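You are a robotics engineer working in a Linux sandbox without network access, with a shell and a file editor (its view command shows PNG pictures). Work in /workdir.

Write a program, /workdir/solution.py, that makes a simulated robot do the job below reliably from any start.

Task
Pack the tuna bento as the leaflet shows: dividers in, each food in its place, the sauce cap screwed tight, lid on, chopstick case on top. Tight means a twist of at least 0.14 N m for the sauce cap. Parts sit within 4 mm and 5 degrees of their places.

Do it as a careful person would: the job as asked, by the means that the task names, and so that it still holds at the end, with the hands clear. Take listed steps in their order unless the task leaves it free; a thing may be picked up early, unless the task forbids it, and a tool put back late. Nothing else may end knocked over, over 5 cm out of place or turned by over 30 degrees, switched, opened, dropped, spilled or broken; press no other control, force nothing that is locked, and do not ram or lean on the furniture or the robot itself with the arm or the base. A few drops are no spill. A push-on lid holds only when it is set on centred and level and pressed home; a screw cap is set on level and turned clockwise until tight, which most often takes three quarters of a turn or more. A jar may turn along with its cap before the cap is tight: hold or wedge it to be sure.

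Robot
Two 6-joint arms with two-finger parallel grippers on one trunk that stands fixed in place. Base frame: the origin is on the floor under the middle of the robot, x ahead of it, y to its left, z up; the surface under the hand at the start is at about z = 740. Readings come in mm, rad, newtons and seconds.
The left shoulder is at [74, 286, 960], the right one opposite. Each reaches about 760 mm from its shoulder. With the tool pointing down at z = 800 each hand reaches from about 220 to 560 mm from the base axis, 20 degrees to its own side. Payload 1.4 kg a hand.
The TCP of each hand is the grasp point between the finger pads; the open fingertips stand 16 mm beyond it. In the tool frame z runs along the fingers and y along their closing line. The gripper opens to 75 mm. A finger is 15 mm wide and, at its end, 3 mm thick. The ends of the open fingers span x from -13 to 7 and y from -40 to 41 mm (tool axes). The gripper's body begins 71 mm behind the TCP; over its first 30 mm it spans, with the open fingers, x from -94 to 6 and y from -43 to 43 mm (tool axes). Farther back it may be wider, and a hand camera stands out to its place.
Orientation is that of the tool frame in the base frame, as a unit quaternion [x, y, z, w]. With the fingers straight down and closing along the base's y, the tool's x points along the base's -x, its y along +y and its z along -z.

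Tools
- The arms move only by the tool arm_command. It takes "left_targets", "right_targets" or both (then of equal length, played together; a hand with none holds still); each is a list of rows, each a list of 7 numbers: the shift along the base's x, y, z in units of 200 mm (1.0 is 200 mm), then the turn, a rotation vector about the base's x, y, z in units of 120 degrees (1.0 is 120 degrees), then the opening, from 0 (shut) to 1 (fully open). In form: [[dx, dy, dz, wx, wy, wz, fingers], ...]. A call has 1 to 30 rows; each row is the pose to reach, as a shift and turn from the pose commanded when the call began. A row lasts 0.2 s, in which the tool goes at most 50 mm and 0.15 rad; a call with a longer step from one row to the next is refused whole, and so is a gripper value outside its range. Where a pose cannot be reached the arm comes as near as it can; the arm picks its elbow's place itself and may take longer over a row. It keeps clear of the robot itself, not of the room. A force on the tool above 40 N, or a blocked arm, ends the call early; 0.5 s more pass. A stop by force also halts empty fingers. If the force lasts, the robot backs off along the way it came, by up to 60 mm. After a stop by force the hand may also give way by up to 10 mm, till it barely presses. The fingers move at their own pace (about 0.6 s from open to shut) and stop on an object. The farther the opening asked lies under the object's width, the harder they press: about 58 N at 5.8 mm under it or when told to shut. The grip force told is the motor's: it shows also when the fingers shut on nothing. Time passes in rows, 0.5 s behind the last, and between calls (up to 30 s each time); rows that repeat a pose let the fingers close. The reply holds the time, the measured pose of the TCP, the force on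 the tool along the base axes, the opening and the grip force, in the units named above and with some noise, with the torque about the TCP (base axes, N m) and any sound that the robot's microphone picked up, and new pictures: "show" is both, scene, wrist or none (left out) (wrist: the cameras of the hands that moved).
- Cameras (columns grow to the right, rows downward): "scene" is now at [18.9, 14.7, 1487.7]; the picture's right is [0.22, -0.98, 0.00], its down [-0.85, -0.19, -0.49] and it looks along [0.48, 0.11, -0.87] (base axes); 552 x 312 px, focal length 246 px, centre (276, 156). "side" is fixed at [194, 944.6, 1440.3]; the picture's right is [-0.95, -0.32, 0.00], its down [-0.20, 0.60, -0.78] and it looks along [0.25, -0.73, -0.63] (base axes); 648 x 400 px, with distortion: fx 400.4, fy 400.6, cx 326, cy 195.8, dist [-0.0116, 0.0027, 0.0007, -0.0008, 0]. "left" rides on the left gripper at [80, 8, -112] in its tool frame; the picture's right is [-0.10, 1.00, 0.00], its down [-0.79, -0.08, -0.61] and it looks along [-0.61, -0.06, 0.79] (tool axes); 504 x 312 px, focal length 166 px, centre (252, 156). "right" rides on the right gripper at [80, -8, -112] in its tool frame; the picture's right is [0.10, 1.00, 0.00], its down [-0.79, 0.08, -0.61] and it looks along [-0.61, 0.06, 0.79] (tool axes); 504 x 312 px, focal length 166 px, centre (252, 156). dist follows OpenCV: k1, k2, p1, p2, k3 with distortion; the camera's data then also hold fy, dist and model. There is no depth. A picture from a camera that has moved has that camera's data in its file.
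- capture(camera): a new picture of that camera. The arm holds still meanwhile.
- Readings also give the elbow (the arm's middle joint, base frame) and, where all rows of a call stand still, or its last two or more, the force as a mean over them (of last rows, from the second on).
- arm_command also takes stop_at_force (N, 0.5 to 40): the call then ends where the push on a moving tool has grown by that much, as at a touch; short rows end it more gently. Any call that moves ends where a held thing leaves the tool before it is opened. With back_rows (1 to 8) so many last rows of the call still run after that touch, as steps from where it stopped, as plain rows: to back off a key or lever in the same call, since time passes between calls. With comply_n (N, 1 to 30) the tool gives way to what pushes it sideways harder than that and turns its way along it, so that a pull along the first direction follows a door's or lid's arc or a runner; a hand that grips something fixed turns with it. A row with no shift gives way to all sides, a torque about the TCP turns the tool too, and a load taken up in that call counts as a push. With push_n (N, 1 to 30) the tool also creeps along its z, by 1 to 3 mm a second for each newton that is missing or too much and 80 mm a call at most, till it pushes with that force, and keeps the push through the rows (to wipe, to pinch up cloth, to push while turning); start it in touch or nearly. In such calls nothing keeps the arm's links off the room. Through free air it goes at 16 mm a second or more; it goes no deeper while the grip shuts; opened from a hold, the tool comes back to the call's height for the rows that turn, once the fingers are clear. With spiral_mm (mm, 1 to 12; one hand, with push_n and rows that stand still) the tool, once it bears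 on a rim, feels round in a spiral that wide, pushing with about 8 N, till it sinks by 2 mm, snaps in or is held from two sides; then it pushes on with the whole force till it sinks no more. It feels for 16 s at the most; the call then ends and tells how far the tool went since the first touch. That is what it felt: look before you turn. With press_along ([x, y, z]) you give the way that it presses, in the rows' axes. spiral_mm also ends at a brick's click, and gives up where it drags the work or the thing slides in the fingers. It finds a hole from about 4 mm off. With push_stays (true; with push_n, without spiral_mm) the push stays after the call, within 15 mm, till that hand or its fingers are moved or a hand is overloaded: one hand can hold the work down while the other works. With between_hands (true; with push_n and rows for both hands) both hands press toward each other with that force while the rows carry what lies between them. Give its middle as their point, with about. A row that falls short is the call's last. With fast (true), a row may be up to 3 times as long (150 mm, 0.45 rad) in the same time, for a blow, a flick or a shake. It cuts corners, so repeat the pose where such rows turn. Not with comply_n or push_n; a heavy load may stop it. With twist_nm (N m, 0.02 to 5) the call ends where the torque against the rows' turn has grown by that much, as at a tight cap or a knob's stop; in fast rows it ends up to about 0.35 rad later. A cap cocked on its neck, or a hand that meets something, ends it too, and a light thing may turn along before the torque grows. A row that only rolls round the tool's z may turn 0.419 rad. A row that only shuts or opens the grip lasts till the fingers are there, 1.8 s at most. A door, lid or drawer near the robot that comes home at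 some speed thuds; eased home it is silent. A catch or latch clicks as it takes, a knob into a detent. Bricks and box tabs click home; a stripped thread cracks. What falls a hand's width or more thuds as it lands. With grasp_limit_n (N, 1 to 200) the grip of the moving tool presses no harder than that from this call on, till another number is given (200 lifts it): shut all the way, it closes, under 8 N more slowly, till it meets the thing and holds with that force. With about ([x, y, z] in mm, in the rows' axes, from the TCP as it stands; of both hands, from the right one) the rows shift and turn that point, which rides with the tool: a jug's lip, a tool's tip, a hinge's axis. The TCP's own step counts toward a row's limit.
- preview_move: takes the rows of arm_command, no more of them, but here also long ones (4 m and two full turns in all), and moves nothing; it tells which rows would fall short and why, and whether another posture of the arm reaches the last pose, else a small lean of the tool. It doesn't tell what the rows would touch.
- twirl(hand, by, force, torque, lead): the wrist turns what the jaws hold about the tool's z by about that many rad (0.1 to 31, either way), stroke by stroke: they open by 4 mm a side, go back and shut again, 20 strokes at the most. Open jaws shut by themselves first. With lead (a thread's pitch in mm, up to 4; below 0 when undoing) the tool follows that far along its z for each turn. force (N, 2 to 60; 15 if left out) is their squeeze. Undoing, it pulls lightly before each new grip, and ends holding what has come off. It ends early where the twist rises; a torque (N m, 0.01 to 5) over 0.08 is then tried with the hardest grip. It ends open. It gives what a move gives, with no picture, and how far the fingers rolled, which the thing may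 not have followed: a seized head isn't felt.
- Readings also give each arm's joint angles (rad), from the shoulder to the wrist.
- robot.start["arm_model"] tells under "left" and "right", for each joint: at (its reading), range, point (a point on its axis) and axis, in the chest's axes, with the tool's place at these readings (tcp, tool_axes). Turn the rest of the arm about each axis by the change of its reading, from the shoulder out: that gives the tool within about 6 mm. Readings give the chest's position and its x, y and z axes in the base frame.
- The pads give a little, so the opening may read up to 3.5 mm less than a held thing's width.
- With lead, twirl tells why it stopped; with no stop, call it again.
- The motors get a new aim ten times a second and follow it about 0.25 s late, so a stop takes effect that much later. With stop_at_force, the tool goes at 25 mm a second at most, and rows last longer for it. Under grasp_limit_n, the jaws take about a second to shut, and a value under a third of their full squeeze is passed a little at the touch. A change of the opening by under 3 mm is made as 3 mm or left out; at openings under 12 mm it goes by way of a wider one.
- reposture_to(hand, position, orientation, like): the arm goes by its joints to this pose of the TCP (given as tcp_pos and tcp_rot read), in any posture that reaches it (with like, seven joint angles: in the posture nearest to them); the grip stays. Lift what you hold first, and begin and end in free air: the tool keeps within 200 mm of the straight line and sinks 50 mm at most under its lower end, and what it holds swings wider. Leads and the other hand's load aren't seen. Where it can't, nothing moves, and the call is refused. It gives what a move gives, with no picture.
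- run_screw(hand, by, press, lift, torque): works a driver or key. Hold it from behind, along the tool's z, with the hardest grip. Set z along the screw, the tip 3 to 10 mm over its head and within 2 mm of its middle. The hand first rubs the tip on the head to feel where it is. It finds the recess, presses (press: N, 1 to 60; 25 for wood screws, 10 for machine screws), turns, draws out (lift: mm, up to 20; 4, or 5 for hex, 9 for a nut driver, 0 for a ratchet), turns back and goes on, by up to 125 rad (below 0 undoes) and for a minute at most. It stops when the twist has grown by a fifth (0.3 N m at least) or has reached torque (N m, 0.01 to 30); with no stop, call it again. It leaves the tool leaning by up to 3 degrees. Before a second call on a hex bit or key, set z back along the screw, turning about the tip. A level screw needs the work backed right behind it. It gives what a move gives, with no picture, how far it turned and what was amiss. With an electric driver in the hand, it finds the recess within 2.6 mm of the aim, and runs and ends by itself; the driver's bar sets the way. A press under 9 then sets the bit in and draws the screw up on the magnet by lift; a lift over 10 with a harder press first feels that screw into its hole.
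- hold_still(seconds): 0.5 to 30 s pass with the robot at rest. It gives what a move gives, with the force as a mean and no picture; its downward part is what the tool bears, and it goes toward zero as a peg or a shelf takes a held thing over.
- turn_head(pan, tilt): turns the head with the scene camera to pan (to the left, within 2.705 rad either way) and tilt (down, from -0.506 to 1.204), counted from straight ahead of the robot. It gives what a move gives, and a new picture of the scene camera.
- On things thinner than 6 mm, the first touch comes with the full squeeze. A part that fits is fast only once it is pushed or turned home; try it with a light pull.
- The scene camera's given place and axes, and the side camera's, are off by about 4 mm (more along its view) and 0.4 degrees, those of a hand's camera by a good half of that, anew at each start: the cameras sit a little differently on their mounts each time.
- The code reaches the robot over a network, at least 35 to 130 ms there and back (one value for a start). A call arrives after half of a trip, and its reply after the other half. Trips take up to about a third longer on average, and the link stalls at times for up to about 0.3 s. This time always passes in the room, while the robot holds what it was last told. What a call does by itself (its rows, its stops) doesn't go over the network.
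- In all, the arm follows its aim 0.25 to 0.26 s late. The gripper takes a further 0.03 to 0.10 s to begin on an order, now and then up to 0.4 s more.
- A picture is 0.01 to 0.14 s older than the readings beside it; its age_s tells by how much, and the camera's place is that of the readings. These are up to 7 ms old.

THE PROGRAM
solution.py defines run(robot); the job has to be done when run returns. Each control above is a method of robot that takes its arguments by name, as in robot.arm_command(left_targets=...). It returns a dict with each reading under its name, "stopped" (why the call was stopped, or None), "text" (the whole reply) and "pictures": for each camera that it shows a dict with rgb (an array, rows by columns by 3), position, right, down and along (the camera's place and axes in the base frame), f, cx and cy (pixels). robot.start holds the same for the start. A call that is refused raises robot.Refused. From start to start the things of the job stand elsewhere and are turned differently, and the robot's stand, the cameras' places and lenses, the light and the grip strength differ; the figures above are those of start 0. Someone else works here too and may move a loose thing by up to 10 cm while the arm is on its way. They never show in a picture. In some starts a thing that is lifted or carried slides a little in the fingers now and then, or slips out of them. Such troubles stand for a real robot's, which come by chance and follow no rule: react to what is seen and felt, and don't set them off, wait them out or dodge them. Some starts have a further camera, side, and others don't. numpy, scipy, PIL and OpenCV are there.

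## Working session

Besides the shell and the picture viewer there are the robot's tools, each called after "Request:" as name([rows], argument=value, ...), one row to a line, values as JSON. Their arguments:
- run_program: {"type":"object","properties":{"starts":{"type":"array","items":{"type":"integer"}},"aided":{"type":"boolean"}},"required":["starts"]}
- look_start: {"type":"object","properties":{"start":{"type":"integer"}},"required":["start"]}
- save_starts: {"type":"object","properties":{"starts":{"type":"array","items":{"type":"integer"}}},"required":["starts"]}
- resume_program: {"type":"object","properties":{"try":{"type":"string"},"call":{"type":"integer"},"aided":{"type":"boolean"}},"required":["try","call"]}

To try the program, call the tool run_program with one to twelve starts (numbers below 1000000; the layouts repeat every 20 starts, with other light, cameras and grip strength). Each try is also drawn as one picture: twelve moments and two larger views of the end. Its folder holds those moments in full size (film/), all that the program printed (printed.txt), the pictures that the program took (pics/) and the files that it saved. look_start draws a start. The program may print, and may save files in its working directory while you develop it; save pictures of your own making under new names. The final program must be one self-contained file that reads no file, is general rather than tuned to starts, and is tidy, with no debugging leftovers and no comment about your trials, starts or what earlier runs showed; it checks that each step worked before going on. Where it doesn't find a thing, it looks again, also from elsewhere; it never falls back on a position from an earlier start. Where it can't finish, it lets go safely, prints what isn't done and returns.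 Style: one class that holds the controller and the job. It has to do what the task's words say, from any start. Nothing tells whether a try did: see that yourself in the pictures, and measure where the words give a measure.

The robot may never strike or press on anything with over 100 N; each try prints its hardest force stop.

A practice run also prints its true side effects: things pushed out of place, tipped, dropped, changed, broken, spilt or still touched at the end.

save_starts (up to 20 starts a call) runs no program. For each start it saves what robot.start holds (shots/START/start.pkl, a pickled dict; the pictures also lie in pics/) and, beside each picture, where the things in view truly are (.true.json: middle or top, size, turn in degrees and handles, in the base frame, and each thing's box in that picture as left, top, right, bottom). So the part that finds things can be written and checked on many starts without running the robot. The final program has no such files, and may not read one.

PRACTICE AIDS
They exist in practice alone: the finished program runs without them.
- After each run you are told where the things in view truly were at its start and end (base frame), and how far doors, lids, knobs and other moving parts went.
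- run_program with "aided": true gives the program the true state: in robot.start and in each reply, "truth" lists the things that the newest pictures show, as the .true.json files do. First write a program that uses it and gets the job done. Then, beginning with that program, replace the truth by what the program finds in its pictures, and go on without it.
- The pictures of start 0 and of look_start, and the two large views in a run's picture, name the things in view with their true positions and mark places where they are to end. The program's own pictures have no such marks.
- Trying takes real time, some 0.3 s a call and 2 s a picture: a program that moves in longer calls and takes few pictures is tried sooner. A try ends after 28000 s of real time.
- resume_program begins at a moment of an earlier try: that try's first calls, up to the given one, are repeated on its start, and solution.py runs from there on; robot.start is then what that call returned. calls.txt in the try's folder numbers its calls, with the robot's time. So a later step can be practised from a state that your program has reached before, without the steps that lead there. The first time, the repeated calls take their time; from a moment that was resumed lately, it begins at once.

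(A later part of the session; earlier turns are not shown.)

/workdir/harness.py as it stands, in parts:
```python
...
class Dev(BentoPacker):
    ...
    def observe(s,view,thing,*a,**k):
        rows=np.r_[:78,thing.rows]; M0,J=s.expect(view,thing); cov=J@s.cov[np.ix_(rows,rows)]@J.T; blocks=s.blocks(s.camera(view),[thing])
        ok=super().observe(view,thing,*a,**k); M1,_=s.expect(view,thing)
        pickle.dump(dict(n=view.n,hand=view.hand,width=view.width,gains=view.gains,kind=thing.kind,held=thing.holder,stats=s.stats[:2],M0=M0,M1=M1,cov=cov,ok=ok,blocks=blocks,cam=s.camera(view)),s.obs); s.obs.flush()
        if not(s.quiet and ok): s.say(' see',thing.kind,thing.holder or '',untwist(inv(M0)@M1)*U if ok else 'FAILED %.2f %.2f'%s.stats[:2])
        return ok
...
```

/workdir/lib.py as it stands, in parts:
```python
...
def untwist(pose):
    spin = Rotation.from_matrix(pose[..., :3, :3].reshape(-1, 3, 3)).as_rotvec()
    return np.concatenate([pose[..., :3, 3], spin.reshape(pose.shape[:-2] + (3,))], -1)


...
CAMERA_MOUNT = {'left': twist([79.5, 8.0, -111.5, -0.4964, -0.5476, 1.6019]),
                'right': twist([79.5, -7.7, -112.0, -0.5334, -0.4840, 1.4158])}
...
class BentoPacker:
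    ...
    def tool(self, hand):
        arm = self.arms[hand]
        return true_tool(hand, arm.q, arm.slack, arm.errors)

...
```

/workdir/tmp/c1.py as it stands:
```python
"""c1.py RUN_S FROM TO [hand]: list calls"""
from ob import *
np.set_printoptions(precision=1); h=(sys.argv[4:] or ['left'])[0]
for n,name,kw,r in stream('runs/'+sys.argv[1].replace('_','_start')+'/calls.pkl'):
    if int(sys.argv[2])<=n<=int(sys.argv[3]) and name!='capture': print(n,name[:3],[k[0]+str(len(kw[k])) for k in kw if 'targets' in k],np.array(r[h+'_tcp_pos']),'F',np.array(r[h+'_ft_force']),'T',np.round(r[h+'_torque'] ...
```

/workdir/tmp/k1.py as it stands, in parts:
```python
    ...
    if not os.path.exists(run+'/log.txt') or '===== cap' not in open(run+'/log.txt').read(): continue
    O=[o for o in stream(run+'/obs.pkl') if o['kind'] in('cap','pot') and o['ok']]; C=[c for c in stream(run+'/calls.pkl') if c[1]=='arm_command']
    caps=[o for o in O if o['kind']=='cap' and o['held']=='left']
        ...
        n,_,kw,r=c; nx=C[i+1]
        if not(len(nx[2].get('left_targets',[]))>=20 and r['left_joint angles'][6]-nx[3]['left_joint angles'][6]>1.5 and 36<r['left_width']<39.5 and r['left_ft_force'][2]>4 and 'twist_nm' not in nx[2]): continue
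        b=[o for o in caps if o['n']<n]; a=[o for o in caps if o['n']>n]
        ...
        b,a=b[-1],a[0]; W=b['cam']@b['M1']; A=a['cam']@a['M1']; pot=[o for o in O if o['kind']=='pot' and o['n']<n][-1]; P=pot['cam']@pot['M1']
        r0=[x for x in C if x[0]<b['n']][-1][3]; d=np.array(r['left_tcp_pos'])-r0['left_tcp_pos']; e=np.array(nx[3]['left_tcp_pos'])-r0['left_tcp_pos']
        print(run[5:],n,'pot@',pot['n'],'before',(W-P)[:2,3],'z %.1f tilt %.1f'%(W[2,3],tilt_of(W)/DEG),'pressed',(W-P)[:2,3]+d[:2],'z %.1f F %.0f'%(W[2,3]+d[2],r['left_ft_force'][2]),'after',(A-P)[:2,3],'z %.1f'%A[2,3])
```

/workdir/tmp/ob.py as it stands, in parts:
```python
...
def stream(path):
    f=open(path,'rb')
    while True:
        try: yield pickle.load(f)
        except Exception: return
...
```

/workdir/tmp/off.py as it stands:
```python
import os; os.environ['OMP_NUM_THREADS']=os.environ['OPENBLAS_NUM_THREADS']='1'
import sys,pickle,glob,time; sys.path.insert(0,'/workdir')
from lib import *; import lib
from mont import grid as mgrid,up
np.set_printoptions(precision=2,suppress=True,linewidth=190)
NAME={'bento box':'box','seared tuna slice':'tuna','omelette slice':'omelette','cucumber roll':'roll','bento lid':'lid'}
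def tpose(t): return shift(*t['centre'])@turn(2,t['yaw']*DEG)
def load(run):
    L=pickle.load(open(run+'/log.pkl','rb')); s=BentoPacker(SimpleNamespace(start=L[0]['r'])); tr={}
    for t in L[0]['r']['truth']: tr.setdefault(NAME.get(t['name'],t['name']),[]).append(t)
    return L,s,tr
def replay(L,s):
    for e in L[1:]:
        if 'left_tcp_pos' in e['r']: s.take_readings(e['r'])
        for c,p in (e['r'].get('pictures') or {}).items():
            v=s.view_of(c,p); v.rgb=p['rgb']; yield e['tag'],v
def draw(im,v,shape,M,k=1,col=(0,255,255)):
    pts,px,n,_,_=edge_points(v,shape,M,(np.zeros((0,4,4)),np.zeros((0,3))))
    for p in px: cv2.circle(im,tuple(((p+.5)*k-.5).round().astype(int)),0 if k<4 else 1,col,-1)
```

View /workdir/tmp/a.png

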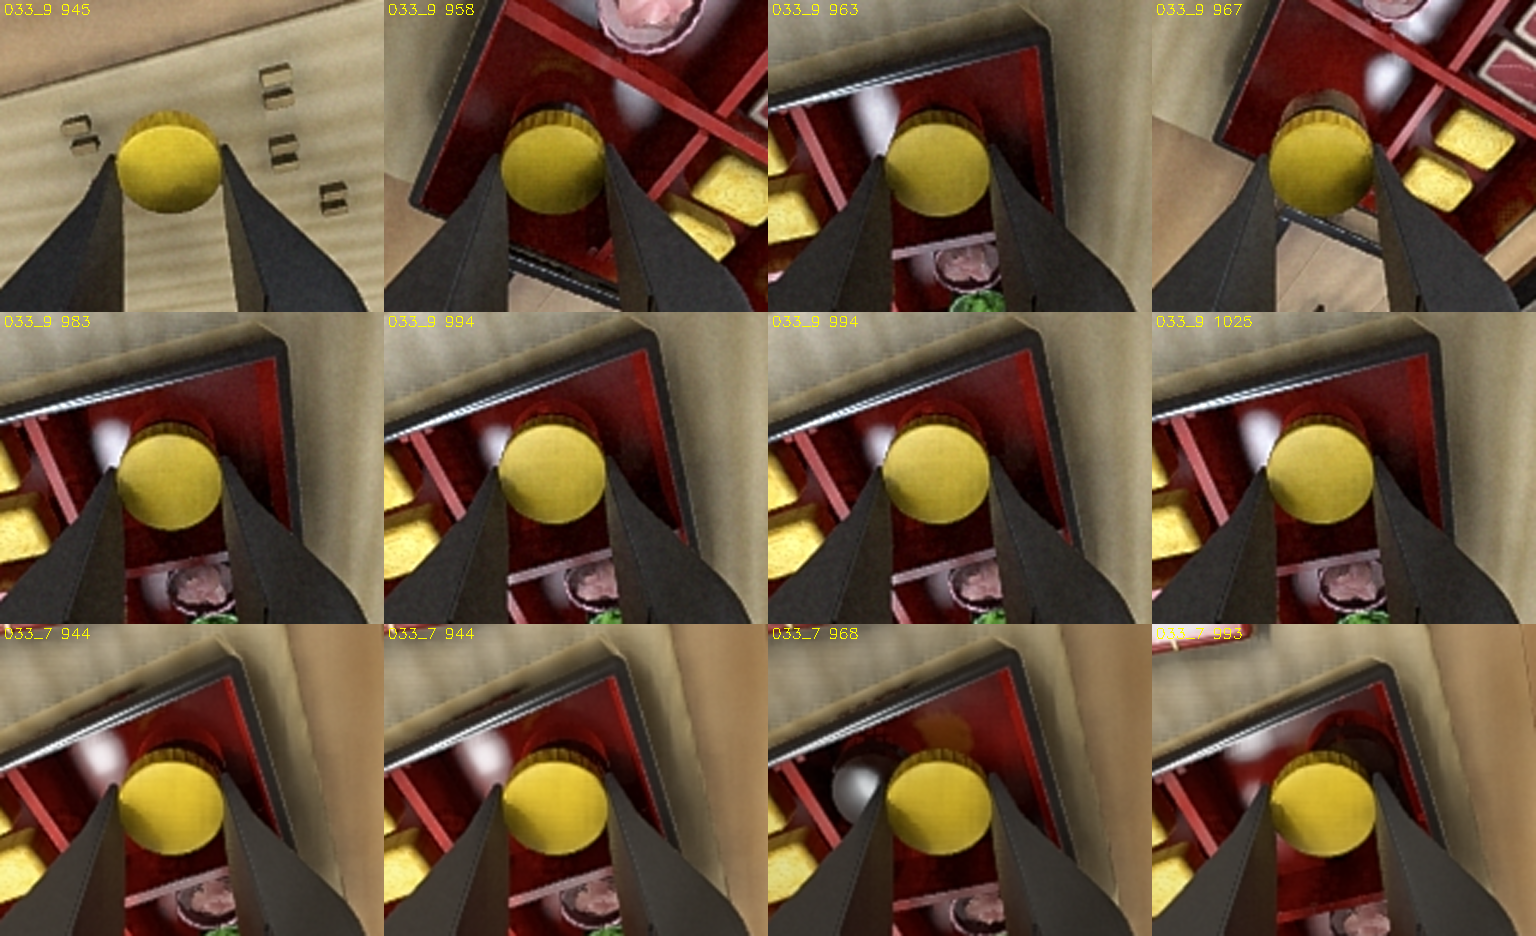

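```bash
cd /workdir && cat > tmp/k2.py <<'E'
from ob import *
np.set_printoptions(precision=1)
run='runs/'+sys.argv[1].replace('_','_start'); C={c[0]:c for c in stream(run+'/calls.pkl') if c[1]=='arm_command'}
for o in stream(run+'/obs.pkl'):
    if int(sys.argv[2])<=o['n']<=int(sys.argv[3]) and ('cap' in o['kind'] or 'box' in o['kind']):
        W=o['cam']@o['M1']; T=CAMERA_MOUNT['left']@o['M1']; r=C[max(n for n in C if n<o['n'])][3]; tool=o['cam']@inv(CAMERA_MOUNT['left'])
        if 'cap' in o['kind']: print(o['n'],'cap in tool',T[:3,3],'axis',T[:3,2]*57.3,'z %.1f'%W[2,3],'tool z %.1f read %.1f'%(tool[2,3],r['left_tcp_pos'][2]),'Fz',r['left_ft_force'][2],'w',r['left_width'],'%.2f %.2f'%o['stats'])
        else: print(o['n'],'   box',o['ok'],untwist(inv(o['M0'])@o['M1'])[:3],W[:3,3])
E
python tmp/k2.py 033_9 945 1030; python tmp/c1.py 033_9 957 996; python tmp/k2.py 033_8 1060 1084;  python tmp/c1.py 033_8 1073 1085
```

```text
945 cap in tool [-0.2 -1.1 17.8] axis [  0.2   0.2 -57.3] z 810.2 tool z 827.9 read 828.9 Fz -2.9 w 37.7 0.95 0.99
948 cap in tool [-0.1 -1.  18.1] axis [  0.2   0.1 -57.3] z 856.6 tool z 874.7 read 871.1 Fz -1.8 w 37.7 0.86 0.96
948    box 0.6769006262421638 [-0.4 -0.5  0.5] [489.7 299.2 777.5]
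950    box 0.7049239203336138 [-0.5 -0.   0.4] [489.8 299.2 777.5]
950 cap in tool [-0.2 -1.  18.2] axis [  0.6   0.  -57.3] z 815.0 tool z 833.3 read 830.0 Fz 1.9 w 37.7 0.87 0.99
953    box 0.6981181754432287 [ 0.3 -0.2 -0.2] [489.8 299.2 777.5]
953 cap in tool [-0.3 -0.9 18.3] axis [  1.    0.  -57.3] z 814.5 tool z 832.8 read 829.8 Fz 0.7 w 37.7 0.87 0.94
954    box 0.7474984876208247 [ 0.  0. -0.] [489.8 299.2 777.5]
954 cap in tool [-0.4 -0.9 18.4] axis [  1.3   0.  -57.3] z 814.4 tool z 832.8 read 829.8 Fz 0.7 w 37.7 0.86 0.99
958 cap in tool [-0.4 -0.9 18.5] axis [  1.7   0.  -57.3] z 798.2 tool z 816.7 read 813.0 Fz 1.7 w 37.7 0.87 0.96
963 cap in tool [-0.5 -1.  18.1] axis [  2.5   0.1 -57.2] z 796.0 tool z 814.1 read 810.6 Fz -2.6 w 37.7 0.94 0.83
963    box 0.5668978554920817 [ 0.8  0.4 -0.7] [489.8 299.4 777.5]
967 cap in tool [-0.6 -0.9 18.3] axis [  2.8   0.  -57.2] z 853.8 tool z 872.1 read 869.3 Fz -0.3 w 37.7 0.88 0.96
967    box 0.6553389682168373 [0.1 0.1 0.2] [489.7 299.4 777.5]
969    box 0.7105077682238913 [ 0.2 -0.3  0.3] [489.8 299.4 777.5]
969 cap in tool [-0.7 -0.9 18.4] axis [  3.4   0.  -57.2] z 814.9 tool z 833.4 read 830.3 Fz 2.2 w 37.7 0.88 0.94
970    box 0.7553894462939362 [-0. -0. -0.] [489.8 299.4 777.5]
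970 cap in tool [-0.8 -0.9 18.6] axis [  3.8   0.1 -57.2] z 814.8 tool z 833.4 read 830.3 Fz 2.2 w 37.7 0.83 1.00
975 cap in tool [-1.1 -0.9 19. ] axis [  4.5   0.1 -57.1] z 796.9 tool z 815.9 read 812.9 Fz -0.1 w 37.7 0.86 0.90
978 cap in tool [-1.1 -0.9 19. ] axis [  4.9   0.1 -57.1] z 797.7 tool z 816.8 read 813.4 Fz 0.7 w 37.7 0.87 0.89
983 cap in tool [-1.  -1.  18.6] axis [  5.3   0.1 -57.1] z 792.6 tool z 811.2 read 807.8 Fz -2.7 w 37.7 0.94 0.81
983    box 0.6346073410442042 [ 0.2  0.1 -0.5] [489.7 299.4 777.5]
994 cap in tool [ 0.5 -1.2 15.7] axis [  2.3   0.1 -57.3] z 797.8 tool z 813.5 read 809.6 Fz -2.1 w 37.7 0.96 0.84
994    box 0.5835654901281929 [-0.3  0.2 -0.4] [489.7 299.4 777.5]
999 cap in tool [ 3.9 -0.8 15.1] axis [ -3.4  -0.  -57.2] z 856.7 tool z 871.7 read 868.1 Fz -0.7 w 37.7 0.91 0.90
999    box 0.6700014214865049 [ 0.3 -0.4  0.3] [489.7 299.4 777.5]
1001 cap in tool [ 3.6 -0.8 16. ] axis [ -1.5  -0.1 -57.3] z 814.1 tool z 830.2 read 826.8 Fz 1.7 w 37.7 0.87 0.89
1003 cap in tool [ 3.5 -0.8 16.2] axis [ -0.3  -0.1 -57.3] z 814.1 tool z 830.5 read 827.4 Fz 1.8 w 37.7 0.87 0.91
1007    box 0.6850609772585932 [ 0.2 -0.3  0.1] [489.7 299.4 777.5]
1007 cap in tool [ 3.4 -0.8 16.5] axis [  0.7  -0.1 -57.3] z 814.1 tool z 830.7 read 828.0 Fz 1.1 w 37.7 0.91 0.93
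1015    box 0.7101569367585422 [-0.1 -0.3  0.1] [489.7 299.4 777.5]
1015 cap in tool [ 3.4 -0.8 16.7] axis [  1.5  -0.1 -57.3] z 814.0 tool z 830.8 read 827.9 Fz 0.5 w 37.4 0.88 0.90
1016    box 0.7816167147874531 [-0.  -0.   0.1] [489.7 299.4 777.5]
1016 cap in tool [ 3.3 -0.8 16.7] axis [  2.1  -0.1 -57.3] z 813.9 tool z 830.7 read 827.9 Fz 0.5 w 37.4 0.89 0.90
1020 cap in tool [ 3.3 -0.8 16.9] axis [  2.8  -0.2 -57.2] z 799.5 tool z 816.3 read 813.5 Fz 0.7 w 37.4 0.87 0.83
1025 cap in tool [ 3.7 -0.8 11.7] axis [  3.   -0.2 -57.2] z 798.5 tool z 809.9 read 806.3 Fz -2.7 w 37.4 0.92 0.84
1025    box 0.6518298314943918 [ 0.4  0.3 -0.5] [489.7 299.5 777.4]
1029 cap in tool [ 5.4 -0.6 11.9] axis [  0.2  -0.3 -57.3] z 854.3 tool z 865.9 read 862.7 Fz -0.3 w 37.4 0.88 0.96
1029    box 0.6843772552377229 [ 0.5 -0.4  0.3] [489.7 299.5 777.4]
957 arm ['l3'] [523.8 380.1 813. ] F [-1.2 -1.7  1.7] T [0.07, 0.08, 0.02] w 37.7 q6 1.86
959 arm ['l5'] [525.  380.5 809.9] F [-0.1  0.   8.3] T [0.05, 0.19, 0.04] w 37.7 q6 1.86
960 arm ['l30'] [525.1 382.7 809.8] F [ 8.9 -0.2  3.7] T [-0.08, 0.13, 0.07] w 37.7 q6 -1.21
961 arm ['l8'] [524.4 385.5 807.7] F [6.3 0.  1.8] T [-0.04, 0.13, 0.07] w 37.7 q6 -1.82
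962 arm ['l4'] [526.7 384.8 810.6] F [-2.7 -0.2 -2.6] T [0.07, -0.05, 0.05] w 37.7 q6 -1.83
964 arm ['l8'] [525.1 383.9 864.9] F [-0.3  0.8 -3.7] T [-0.02, -0.05, 0.08] w 37.7 q6 -1.84
965 arm ['l30'] [469.4 368.3 867.2] F [10.3  1.1 -0.1] T [0.06, 0.03, -0.07] w 37.7 q6 0.12
966 arm ['l30'] [525.4 380.6 869.3] F [ 8.9  2.3 -0.3] T [0.03, 0.06, -0.03] w 37.7 q6 1.86
968 arm ['l7'] [524.  380.3 830.3] F [ 0.3 -0.2  2.2] T [0.08, 0.07, 0.0] w 37.7 q6 1.86
971 arm ['l3'] [521.4 380.6 814.2] F [ 0.4 -1.3  1.7] T [0.05, 0.07, 0.03] w 37.7 q6 1.85
972 arm ['l3'] [522.3 381.  812.2] F [ 1.7 -0.1  2.2] T [0.04, 0.12, -0.07] w 37.7 q6 1.86
973 arm ['l3'] [523.5 380.8 812.9] F [ 0.  -1.4  1.3] T [0.03, 0.11, 0.05] w 37.7 q6 1.85
974 arm ['l1'] [523.4 380.8 812.9] F [ 0.9 -0.9 -0.1] T [0.01, 0.05, 0.06] w 37.7 q6 1.85
976 arm ['l3'] [523.6 381.  813.5] F [1.8 0.5 0.9] T [0.07, 0.07, 0.04] w 37.7 q6 1.84
977 arm ['l1'] [523.5 380.9 813.4] F [ 0.8 -0.4  0.7] T [0.03, 0.03, 0.06] w 37.7 q6 1.84
979 arm ['l5'] [525.  380.4 807.4] F [-1.7 -0.8  6.4] T [0.12, 0.15, 0.03] w 37.7 q6 1.84
980 arm ['l30'] [521.5 385.  809.1] F [9.3 0.  4. ] T [-0.07, 0.06, 0.07] w 37.7 q6 -1.28
981 arm ['l7'] [525.3 384.6 807.1] F [7.7 0.4 3.3] T [-0.07, 0.09, 0.08] w 37.7 q6 -1.81
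982 arm ['l4'] [525.7 384.2 807.8] F [ 2.1  0.8 -2.7] T [0.02, -0.01, 0.06] w 37.7 q6 -1.81
984 arm ['l3'] [525.9 383.8 807.7] F [ 2.5  0.  -3.7] T [0.05, -0.01, 0.03] w 48.6 q6 -1.81
985 arm ['l30'] [520.6 382.  827.3] F [ 9.7  3.2 -0.2] T [0.08, 0.03, -0.05] w 48.6 q6 1.22
986 arm ['l8'] [523.2 380.8 825.1] F [ 7.1  3.4 -0.4] T [-0.02, 0.07, -0.04] w 48.6 q6 1.84
987 arm ['l4'] [523.6 380.6 808.6] F [0.1 0.4 2.4] T [-0.08, 0.02, -0.05] w 48.6 q6 1.84
988 arm ['l3'] [521.6 382.1 807.4] F [ 0.6 -0.8  1.5] T [-0.06, 0.06, 0.06] w 48.6 q6 1.82
989 arm ['l3'] [521.6 382.5 807.2] F [-0.2 -0.2  3.1] T [-0.04, 0.07, 0.04] w 37.7 q6 1.81
990 arm ['l6'] [523.4 381.7 805.9] F [-2.2  1.3 12.6] T [0.15, 0.13, -0.06] w 37.7 q6 1.83
991 arm ['l30'] [530.9 377.7 807.5] F [ 8.7 -1.4  5. ] T [-0.07, 0.13, 0.05] w 37.7 q6 -1.28
992 arm ['l8'] [531.1 378.5 804.5] F [ 4.3 -2.1  7.3] T [-0.04, 0.18, 0.07] w 37.7 q6 -1.91
993 arm ['l5'] [524.9 386.5 809.6] F [-0.1 -0.4 -2.1] T [0.07, -0.06, 0.07] w 37.7 q6 -1.92
995 arm ['l7'] [522.4 386.3 863. ] F [ 0.1 -1.2 -4.3] T [0.09, -0.04, 0.06] w 37.7 q6 -1.92
996 arm ['l30'] [463. 373. 865.] F [-8.1 -1.6 -1. ] T [0.08, -0.01, -0.02] w 37.7 q6 0.01
1067    box 0.5738881830978022 [ 0.  -0.5  0.5] [474.9 404.5 777.6]
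1067 cap in tool [-1.8 -1.6 16.7] axis [ 17.   -0.2 -54.7] z 797.9 tool z 814.5 read 812.2 Fz 0.5 w 37.8 1.00 0.94
1070    box 0.6105182101048439 [0.1 0.4 0. ] [474.8 404.5 777.6]
1070 cap in tool [-2.8 -1.8 17.9] axis [ 18.5  -0.1 -54.2] z 797.7 tool z 815.7 read 813.3 Fz 1.8 w 37.8 1.00 0.99
1073    box 0.5749783399206192 [-0.1  0.3 -0.1] [474.8 404.4 777.6]
1073 cap in tool [-3.1 -1.9 18.3] axis [ 19.2  -0.1 -54. ] z 798.1 tool z 816.5 read 814.3 Fz 1.2 w 37.8 1.00 1.00
1078 cap in tool [-3.2 -1.9 18.4] axis [ 19.7  -0.1 -53.8] z 792.8 tool z 811.1 read 811.6 Fz -3.3 w 37.8 0.99 1.00
1078    box 0.5976969133137506 [ 1.8 -0.4  0.9] [474.8 404.8 777.6]
1074 arm ['l5'] [451.9 314.3 807.6] F [0.  1.1 7.7] T [0.12, 0.17, -0.02] w 37.8 q6 1.89
1075 arm ['l30'] [457.1 316.7 808.5] F [7.7 0.2 1.9] T [-0.05, 0.03, 0.08] w 37.8 q6 -0.61
1076 arm ['l15'] [461.8 309.9 811. ] F [ 5.5 -2.2  1.8] T [-0.03, 0.12, 0.06] w 37.8 q6 -1.84
1077 arm ['l4'] [453.9 308.9 811.6] F [ 0.4 -0.8 -3.3] T [0.05, -0.14, 0.1] w 37.8 q6 -1.85
1079 arm ['l3'] [452.8 308.9 812.2] F [ 0.  -0.4 -2.7] T [0.06, -0.02, 0.03] w 48.9 q6 -1.85
1080 arm ['l30'] [449.7 317.9 821.3] F [ 7.7  1.5 -1. ] T [0.06, 0.07, -0.09] w 48.9 q6 0.78
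1081 arm ['l13'] [448.4 317.1 825.1] F [ 3.7  2.8 -1.6] T [-0.08, 0.0, -0.08] w 48.9 q6 1.89
1082 arm ['l4'] [448.3 314.4 808.2] F [0.4 2.1 2.7] T [-0.04, 0.05, -0.05] w 48.9 q6 1.89
1083 arm ['l1'] [448.3 314.5 808.4] F [0.  0.6 0.9] T [-0.02, 0.06, -0.02] w 48.9 q6 1.89
1084 arm ['l3'] [448.2 314.4 808.2] F [0.7 0.1 0.8] T [-0.01, 0.04, 0.01] w 0.0 q6 1.89
1085 arm ['l7'] [448.1 314.1 864.4] F [-1.   0.5 -3.5] T [0.02, -0.06, -0.07] w 0.0 q6 1.90
```

```bash
cd /workdir && cat src/25_track.py; grep -n "cap\|pot" src/10_shapes.py src/18_grips.py; python tmp/v1.py -k8 -c45 033_9:945:cap 033_9:954:cap 033_10:974:cap 033_1:715:cap
```

```text
    # ------------------------------------------------------------ seeing

    def view_of(self, camera, picture):
        view = make_view(picture)
        if camera in self.arms:
            arm = self.arms[camera]
            tool = view.pose @ inv(CAMERA_MOUNT[camera])
            arm.gaps.append((forward(camera, arm.q) - tool)[:3, 3])
            self.joints_moved(arm, inverse(camera, shift(*np.median(arm.gaps[-41:], 0)) @ tool))
            view.hand, view.q, view.slack = camera, arm.q, arm.slack
            mask_hand(view, arm.width)
        spots = np.c_[tuple(grid(np.linspace(-0.9, 0.9, 30), np.linspace(-0.95, 0.95, 70), [1]))] * BOARD_HALF
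        board = shift(470, 80, BOARD_Z - 5) if self.board is None else self.board
        pixels, seen = look_up(view, project(view, carry(inv(self.camera(view)) @ board, spots)))
        balance = board_balance(pixels[seen])
        if balance is not None:
            self.gains.setdefault(camera, []).append(balance)
        develop(view, picture['rgb'], np.median(self.gains.get(camera, [np.ones(3)])[-9:], 0))
        return view

    def picture(self, hand):
        """A view from the hand's camera, taken again if the arm had not yet come to rest."""
        for _ in range(3):
            before = self.arms[hand].q
            view = self.view_of(hand, self.robot.capture(camera=hand)['pictures'][hand])
            if abs(view.q - before).max() < 0.01:
                break
        return view

    def camera(self, view):
        if view.hand is None:
            return view.pose
        errors = self.arms[view.hand].errors
        return true_tool(view.hand, view.q, view.slack, errors) @ true_mount(view.hand, errors)

    def frame(self, holder):
        """A thing's pose is kept in the frame of what holds it: a hand, the box, or None for the room."""
        return np.eye(4) if holder is None else self.where(self.box) if holder == 'box' else self.tool(holder)

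    def where(self, thing):
        return self.frame(thing.holder) @ thing.pose

    def known(self, without=()):
        return [thing for thing in self.things if thing.pose is not None and thing not in without
                and (thing.holder != 'box' or self.box.pose is not None)]

    def blocks(self, frame=np.eye(4), without=()):
        """The boxes that stand for all known things but these, in this frame."""
        known = self.known(without)
        into = [shift(*-thing.shape.boxes[:, 0].T) @ inv(self.where(thing)) @ frame for thing in known]
        return (np.concatenate(into + [np.zeros((0, 4, 4))]),
                np.concatenate([thing.shape.boxes[:, 1] for thing in known] + [np.zeros((0, 3))]))

    def spread(self, thing, pose, sideways, up, tilt, yaw):
        """Covariance in a thing's own frame, from spreads along and about the room's axes."""
        yaw = yaw if thing.shape.period or tilt_of(pose) > 1 else 0
        axes = np.kron(np.eye(2), pose[:3, :3])
        return axes.T @ np.diag(np.square([sideways, sideways, up, tilt, tilt, yaw])) @ axes

    def assume(self, thing, pose, cov, holder=None):
        """Starts a thing's estimate afresh from its pose in the room."""
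        thing.pose, thing.holder = inv(self.frame(holder)) @ pose, holder
        self.cov[thing.rows], self.cov[:, thing.rows] = 0, 0
        self.cov[np.ix_(thing.rows, thing.rows)] = cov

    def loosen(self, thing, sideways, up=0.0, tilt=0.0, yaw=0.0):
        self.cov[np.ix_(thing.rows, thing.rows)] += self.spread(thing, self.where(thing), sideways, up, tilt, yaw)

    def expect(self, view, thing, change=np.zeros(84)):
        """The thing's pose in the camera's frame, and its slopes by the arms' errors, the box's pose and its own."""
        changes = change + np.vstack([np.zeros(84), 1e-5 * np.eye(84)])
        errors = {hand: arm.errors + changes[:, arm.rows] for hand, arm in self.arms.items()}
        camera = true_tool(view.hand, view.q, view.slack, errors[view.hand]) @ true_mount(view.hand, errors[view.hand])
        frame = np.eye(4)
        if thing.holder == 'box':
            frame = self.where(self.box) @ twist(changes[:, self.box.rows])
        elif thing.holder:
            arm = self.arms[thing.holder]
            frame = true_tool(thing.holder, arm.q, arm.slack, errors[thing.holder])
        poses = inv(camera) @ frame @ thing.pose @ twist(changes[:, 78:])
        return poses[0], untwist(inv(poses[0]) @ poses[1:]).T / 1e-5

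    def fuse(self, view, thing, seen, info):
        """Kalman update with a pose seen by a hand's camera.  Returns how unlikely it was, or None if it is refused."""
        rows = np.r_[:78, thing.rows]
        ray, (depth, tilt) = inv(seen)[:3, 3], (0.5, 0.15) if thing.holder == view.hand else (0.05, 0.04)
        shaded = thing.holder == 'box' and thing.shape.small and thing not in (self.pot, self.cap)
        noise = np.diag(np.square([1.5 if shaded else 0.15] * 3
                                  + [tilt if thing.shape.small else 0.2 / thing.shape.half.max()] * 3))
        noise[:3, :3] += np.outer(ray, ray) * depth**2 * thing.shape.small
        change = np.zeros(len(self.cov))
        for _ in range(3):
            expected, slopes = self.expect(view, thing, change[rows])
            news = untwist(inv(expected) @ seen) + slopes @ change[rows]
            shared = self.cov[:, rows] @ slopes.T
            narrowing = np.eye(6) + info @ (1.01 * slopes @ shared[rows] + noise)
            trust = np.linalg.solve(narrowing, info)
            change = shared @ trust @ news
        if news @ trust @ news > 35:
            return None
        self.cov = self.cov - shared @ trust @ shared.T
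        self.cov = (self.cov + self.cov.T) / 2
        for arm in self.arms.values():
            arm.errors = arm.errors + change[arm.rows]
        for other in self.things:
            if other.pose is not None:
                other.pose = other.pose @ twist(change[other.rows])
        return news @ trust @ news + np.linalg.slogdet(narrowing)[1]

    def observe(self, view, thing):
        """Looks for the thing where it is expected and takes in what the view shows.

        Returns how well the view bears the estimate out, or 0 if the thing isn't there.
        """
        rows, shape = np.r_[:78, thing.rows], thing.shape
        pose, slopes = self.expect(view, thing)
        cov = slopes @ self.cov[np.ix_(rows, rows)] @ slopes.T
        blocks = self.blocks(self.camera(view), [thing])
        if thing.holder == view.hand and self.arms[view.hand].width > 18:
            view = SimpleNamespace(**{**vars(view), 'free': np.ones_like(view.free)})
        blur = np.sqrt(np.trace(cov[:3, :3]) + np.trace(cov[3:, 3:]) * shape.half.max()**2)
        start, _, share = search(view, shape, pose, cov, blocks, self.rng, int(np.clip(2 * np.log(blur), 0, 7)))
        if blur > 8:
            cov = cov * (8 / blur)**2 + np.diag(np.square([1.5] * 3 + [0.015] * 3))
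        starts = [(start, (3, 2, 2) if shape.small or blur < 4 else (8, 5, 3, 2, 2))]
        starts += [(pose, (5, 3, 2, 2))] * (shape.small or shape.lined)
        starts += [(start, (16, 10, 6, 3, 2, 2))] * bool(shape.lined and blur > 12)
        seen, info, found = max((fit_edges(view, shape, each, 4 * cov, blocks, reaches) for each, reaches in starts),
                                key=lambda fit: fit[2])
        self.stats = share, found, start, seen
        if shape.lined:
            needed = 0.25 if self.lid.holder == view.hand else 0.42
        else:
            needed = 0.55 if share < 0.2 else 0.4 if shape.small else 0.3
        if found < needed:
            return 0
        surprise = self.fuse(view, thing, seen, info)
        return 0 if surprise is None else found * np.exp(-surprise / 70)

    def snapshot(self):
        return self.cov.copy(), [thing.pose for thing in self.things], [arm.errors.copy() for arm in self.arms.values()]

    def restore(self, cov, poses, errors):
        self.cov = cov.copy()
        for thing, pose in zip(self.things, poses):
            thing.pose = pose
        for arm, values in zip(self.arms.values(), errors):
            arm.errors = values.copy()

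    def choose(self, views, thing, ways):
        """Keeps that one of the ways (pose, covariance) for the thing which the views bear out best, if any."""
        trials = [(0, self.snapshot())]
        for pose, cov in ways:
            self.assume(thing, pose, cov, thing.holder)
            likelihood = 1 - 0.1 * tilt_of(pose) * (thing.tumbled and tilt_of(pose) > 1)
            trials.append((likelihood * sum(self.observe(view, thing) for view in views), self.snapshot()))
            self.restore(*trials[0][1])
        merit, state = max(trials, key=lambda trial: trial[0])
        self.restore(*state)
        self.merits = [trial[0] for trial in trials]
        return merit > 0.3 * len(views)

    def shown(self, view, thing):
        """The share of the thing's outline that ought to show in the view."""
        camera = self.camera(view)
        points = carry(inv(camera) @ self.where(thing), corner_points(thing.shape) * [1, 1, 0] + [0, 0, thing.shape.half[2]])
        free = look_up(view, project(view, points))[1] & (points[:, 2] > 30)
        return np.mean(free & ~hidden(np.zeros(3), points, self.blocks(camera, [thing])))

src/10_shapes.py:150:    'pot': shape([disc((0, -14.5, 'mirror'), (17.8, -14.5, 'mirror'), (17.8, 5, 'mirror'), (15.8, 14.5, 'mirror'),
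src/10_shapes.py:153:    'closed pot': shape([disc((0, -16.8, 'mirror'), (17.8, -16.8, 'mirror'), (17.8, 7.2, 'yellow'), (19.4, 7.2, 'yellow'),
src/10_shapes.py:155:    'cap': shape([block(19.4, 19.4, 19.4, 4.8, 'yellow')], (19.4, 19.4, 4.8), 0),
src/18_grips.py:18:    'closed pot': [(0, 0, 12, heading, 38.8, 3.5, 0) for heading in range(0, 360, 15)],
src/18_grips.py:20:SQUEEZE = {'box': 58, 'divided box': 58, 'long divider': 58, 'short divider': 58, 'lid': 30, 'case': 25, 'pot': 15,
src/18_grips.py:21:           'cap': 45, 'closed pot': 30}
src/18_grips.py:29:          'roll': [(-99, -43, 0), (-63, -43, 0)], 'pot': [(81, -43, 0)], 'lid': [(0, 0, 0)], 'case': [(0, 0, 0)]}
src/18_grips.py:30:# The left arm's joint angles at which it shows the pot to the right hand, and the twist that it gives the cap.
```

```bash
cd /workdir && sed -n '/^def find_edges/,/^def centre_on/p' src/15_vision.py; cat src/18_grips.py
```

```text
def find_edges(view, shape, pixels, normal, materials, crease, reach, sharp=False):
    """Offset of the picture's edge along each normal, and its weight.

    The materials' likeness tells roughly where the edge is; the steepest change of colour tells exactly.
    With sharp, any strong change of colour counts too: shade and mirroring disguise the materials.
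    A ridge is lighter than what lies beside it, and a lining begins where the picture turns red.
    """
    steps = np.arange(-reach - 3, reach + 3.01, 0.5)
    line = (pixels[:, None] + normal[:, None] * steps[:, None]).astype(np.float32)
    bins, seen = look_up(view, line)
    colour = cv2.remap(view.colour, line[..., 0], line[..., 1], cv2.INTER_CUBIC, borderMode=cv2.BORDER_REPLICATE)
    belongs = np.where(crease[:, None], (LIKENESS[materials[:, :1], bins] - LIKENESS[materials[:, 1:], bins]) / 2,
                       LIKENESS[np.unique(shape.material)[:, None, None], bins].max(0))
    drop = sum(belongs[:, 6 - k:len(steps) - 6 - k] - belongs[:, 6 + k:len(steps) - 6 + k] for k in (1, 2, 3, 4)) / 8
    if sharp:
        contrast = norm(colour[:, 3:-9] - colour[:, 9:-3], axis=2) / (colour[:, 6:-6, 2] + 15)
        drop = np.maximum(drop, 0.3 * drop) + 0.7 * np.tanh(contrast / 0.4)
    ridge = (materials == MATERIALS.index('ridge')) @ [1, -1]
    light = np.log(colour[..., 2].clip(0) + 15) * ridge[:, None]
    drop = np.where(ridge[:, None], np.tanh((light[:, 3:-9] - light[:, 9:-3]) / 0.3), drop)
    rows = np.arange(len(pixels))[:, None]
    rough = (drop * (1 - 0.3 * (steps[6:-6] / reach)**2)).argmax(1)[:, None] + 6
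    near = colour[rows, rough + np.arange(-6, 7)]
    change = near[:, 2:5].sum(1) - near[:, 8:11].sum(1)
    if shape.lined:
        change = np.where(ridge[:, None], ridge[:, None] * [0, 0.5, 1], [-1, 0, 0])
    profile = (near * unit(change)[:, None]).sum(-1)
    slope = profile[:, :-4] - profile[:, 4:]
    peak = slope[:, 1:-1].argmax(1)[:, None] + 1
    before, top, after = slope[rows, peak + [-1, 0, 1]].T
    offset = steps[rough + peak - 4][:, 0] + (before - after) / 4 / np.minimum(before - 2 * top + after, -1e-3)
    good = (top > 4) & (top >= np.maximum(before, after)) & seen[rows, rough + [-3, 3]].all(1)
    good &= drop[rows, rough - 6][:, 0] > 0.25
    return np.where(good, offset, 0), good / (0.3 + abs(ridge) + 5 / np.maximum(top, 1))**2


def fit_edges(view, shape, pose, cov, blocks, reaches=(4, 3, 2, 2)):
    """Fits the shape's edges, starting from a pose (camera frame) that is known within cov.

    Returns the pose that the edges alone ask for, its information matrix and the share of edge points found.
    A seventh unknown takes up how much blur widens the outline.
    """
    prior = np.zeros((7, 7))
    prior[:6, :6], prior[6, 6] = inv(cov + 1e-8 * np.eye(6)), 1 / 0.45**2
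    state = np.zeros(7)
    for reach in reaches:
        now = pose @ twist(state[:6])
        points, pixels, normal, materials, crease = edge_points(view, shape, now, blocks)
        if len(points) < 12:
            return pose, np.zeros((6, 6)), 0.0
        offset, weight = find_edges(view, shape, pixels, normal, materials, crease, reach, shape.sharp)
        seen = carry(now, points)
        pull = np.c_[normal, -(normal * seen[:, :2]).sum(1) / seen[:, 2]] * view.f / seen[:, 2:] @ now[:3, :3]
        slopes = np.c_[pull, np.cross(points, pull), ~crease | shape.lined]
        wanted = offset + slopes[:, :6] @ state[:6]
        for _ in range(4):
            miss = wanted - slopes @ state
            weighted = slopes.T * weight * min(1, 60 / len(points)) / (1 + (miss / (0.25 * reach))**2)
            info, force = weighted @ slopes, weighted @ wanted
            state = np.linalg.solve(info + prior, force)
    hits, across = (weight > 0) & (abs(wanted - slopes @ state) < 0.9), abs(pull[:, 0]) > abs(pull[:, 1])
    share = min([hits.mean()] + [1.4 * hits[some].mean() for some in (across, ~across) if shape.lined and some.sum() > 25])
    blur = info[:6, 6] / (info[6, 6] + prior[6, 6])
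    info, force = info[:6, :6] - np.outer(blur, info[6, :6]), force[:6] - blur * force[6]
    return pose @ twist(np.linalg.solve(info + 1e-3 * prior[:6, :6], force + 1e-3 * prior[:6, :6] @ state[:6])), \
        info, share


def centre_on(view, shape, pose):
# ---------------------------------------------------------------- grips and places

HOVER = 55.0
FINE = np.array([1.0, 1.0, 1.5, 0.02, 0.02, 0.02])
PITCHES = np.array([-45, -35, -25, -16, -8, 0, 8, 16, 25, 33, 40, 45, 48]) * DEG
# Where things are taken if not across their middle: x, y, z, the hand's heading, width, depth of the tips, cost.
HANDLES = {
    'box': [(0, y, 20, heading, 4.6, 16, 0) for y in (-85.8, 85.8) for heading in (0, 180)]
    + [(x, y, 20, heading, 4.6, 16, 0.8) for x in (-121.5, 121.5) for y in (-25, 25) for heading in (90, 270)],
    'divided box': [(0, y, 20, heading, 4.6, 16, 0) for y in (-85.8, 85.8) for heading in (0, 180)],
    'long divider': [(34, 0, 13, 180, 5, 16, 0), (-34, 0, 13, 0, 5, 16, 0)],
    'short divider': [(x, 0, 13, heading, 5, 16, 0.5 * ((x > 0) == (heading == 0)))
                      for x in (-24, 24) for heading in (0, 180)],
    'lid': [(0, 0, 5, heading, 33, 3.5, 0) for heading in (0, 180)]
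    + [(0, y, 5, heading, 3.6, 3.5, 3) for y in (-14.7, 14.7) for heading in (0, 180)],
    'case': [(side * x, 0, 0, heading, 22, 4, cost) for side, heading in ((1, 0), (-1, 180))
             for x, cost in ((0, 0), (60, 0.5), (85, 1.4), (-60, 1.7), (-85, 2.4))],
    'closed pot': [(0, 0, 12, heading, 38.8, 3.5, 0) for heading in range(0, 360, 15)],
}
SQUEEZE = {'box': 58, 'divided box': 58, 'long divider': 58, 'short divider': 58, 'lid': 30, 'case': 25, 'pot': 15,
           'cap': 45, 'closed pot': 30}
SOFT_SQUEEZE = 3.5
# Things that look the same on their side, and the width below which they lie so between the pads.
NARROW = {'rice ball': 29.85, 'omelette': 24.0}
# The leaflet's places: x to the right and y to the back for someone who faces the gold fan, and the turn.
PLACES = {'long divider': [(0, 0, 0)], 'short divider': [(-40.2, 0, 90), (40.2, 0, 90)],
          'tuna': [(-24.5, 43, 0), (24.5, 43, 0), (0, 43, 0)], 'omelette': [(64, 43, 0), (98, 43, 0)],
          'rice ball': [(-99, 43, 0), (-63, 43, 0)], 'ginger cup': [(18.75, -43, 0)], 'bean cup': [(-18.75, -43, 0)],
          'roll': [(-99, -43, 0), (-63, -43, 0)], 'pot': [(81, -43, 0)], 'lid': [(0, 0, 0)], 'case': [(0, 0, 0)]}
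# The left arm's joint angles at which it shows the pot to the right hand, and the twist that it gives the cap.
SHOWING, TIGHT = np.array([-0.35, 0.52, 1.7, 0.15, -0.55, 0]), 0.2


def resting_frame(shape, pose):
    """The turn, in a thing's own frame, whose z is the axis that points most nearly up."""
    up = pose[2, :3]
    if abs(up[2]) > norm(up[:2]):
        return turn(1, np.pi * (up[2] < 0))
    heading = np.arctan2(up[1], up[0])
    return turn(2, np.round(heading / (np.pi / 2)) * np.pi / 2 if shape.period else heading) @ turn(1, np.pi / 2)


def levelled(shape, pose):
    """The pose set level on the side that is lowest, with the middle at z = 0, and the middle's height over that side."""
    rest = resting_frame(shape, pose)
    level = shift(*pose[:2, 3]) @ turn(2, yaw_of(pose @ rest)) @ inv(rest)
    return level, abs(level[2, :3]) @ shape.half if shape.period else shape.half[2 * int(abs(level[2, 2]) > 0.5)]


def handles(kind, pose):
    """Where a thing that lies like this can be taken: poses in its frame whose y is the closing line, and for
    each the width, the depth of the fingertips, the cost, and how far along and up the grip may be shifted."""
    shape = SHAPES[kind]
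    rest = resting_frame(shape, pose) if shape.small else np.eye(4)
    half = abs(rest[:3, :3].T) @ shape.half if shape.period else np.roll(shape.half, int(abs(rest[2, 2]) < 0.5))
    circular = not shape.period and abs(rest[2, 2]) > 0.5
    if kind in HANDLES and (shape.period or circular):
        rows = [row + (0, 0) for row in HANDLES[kind]]
    else:
        deepest = max(half[2] - 4.5, 3)
        rows = [(0, 0, 0, heading, 2 * half[int(heading % 180 == 0)], depth, 0.1 * (deepest - depth),
                 max(half[int(heading % 180 > 0)] - 9, 0) * (not circular), 0.3 * half[2])
                for heading in range(0, 360, 15 if circular else 90) for depth in {deepest, 3, 0.5}]
    x, y, z, heading, *figures = np.array(rows).T
    return rest @ shift(x, y, z) @ turn(2, heading * DEG), np.array(figures).T


def grip_poses(anchors, figures, draws):
    """The tool's poses for grips at these handles, the same once the pads have set the thing straight between
    them, and their costs.  A draw is pitch, skew, incline and the shares of the shifts along and up."""
    (_, depth, cost, along, rise), (pitch, skew, incline, *shares) = figures.T, draws.T
    corner = (7 * abs(np.sin(pitch)) - depth * (1 - np.cos(pitch))).clip(0) * (rise == 0)
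    along, rise = along * shares[0], rise * shares[1]
    anchors, hand = anchors @ shift(along, 0, rise + corner), turn(1, pitch) @ FLIP @ shift(2.5, 0, depth - 16)
    return (anchors @ turn(2, skew) @ turn(0, incline) @ hand, anchors @ turn(0, incline / 2 * (rise > 0)) @ hand,
            cost + 1.2 * abs(pitch) + 4 * abs(skew) + 4 * abs(incline) + 0.06 * abs(along) + 0.15 * rise)


def backed(tools, distance):
    """The tool's poses drawn upward by this distance, in the plane of its fingers."""
    way = unit([0, 0, 1] - tools[..., :3, 1] * tools[..., 2:3, 1]) * np.asarray(distance)[..., None]
    return shift(*np.moveaxis(way, -1, 0)) @ tools



def either_way(poses, costs):
    """The goals for a large thing that may have these poses or be turned end for end."""
    return lambda grip: (np.r_[poses, poses @ turn(2, np.pi)], np.r_[costs, costs])
```

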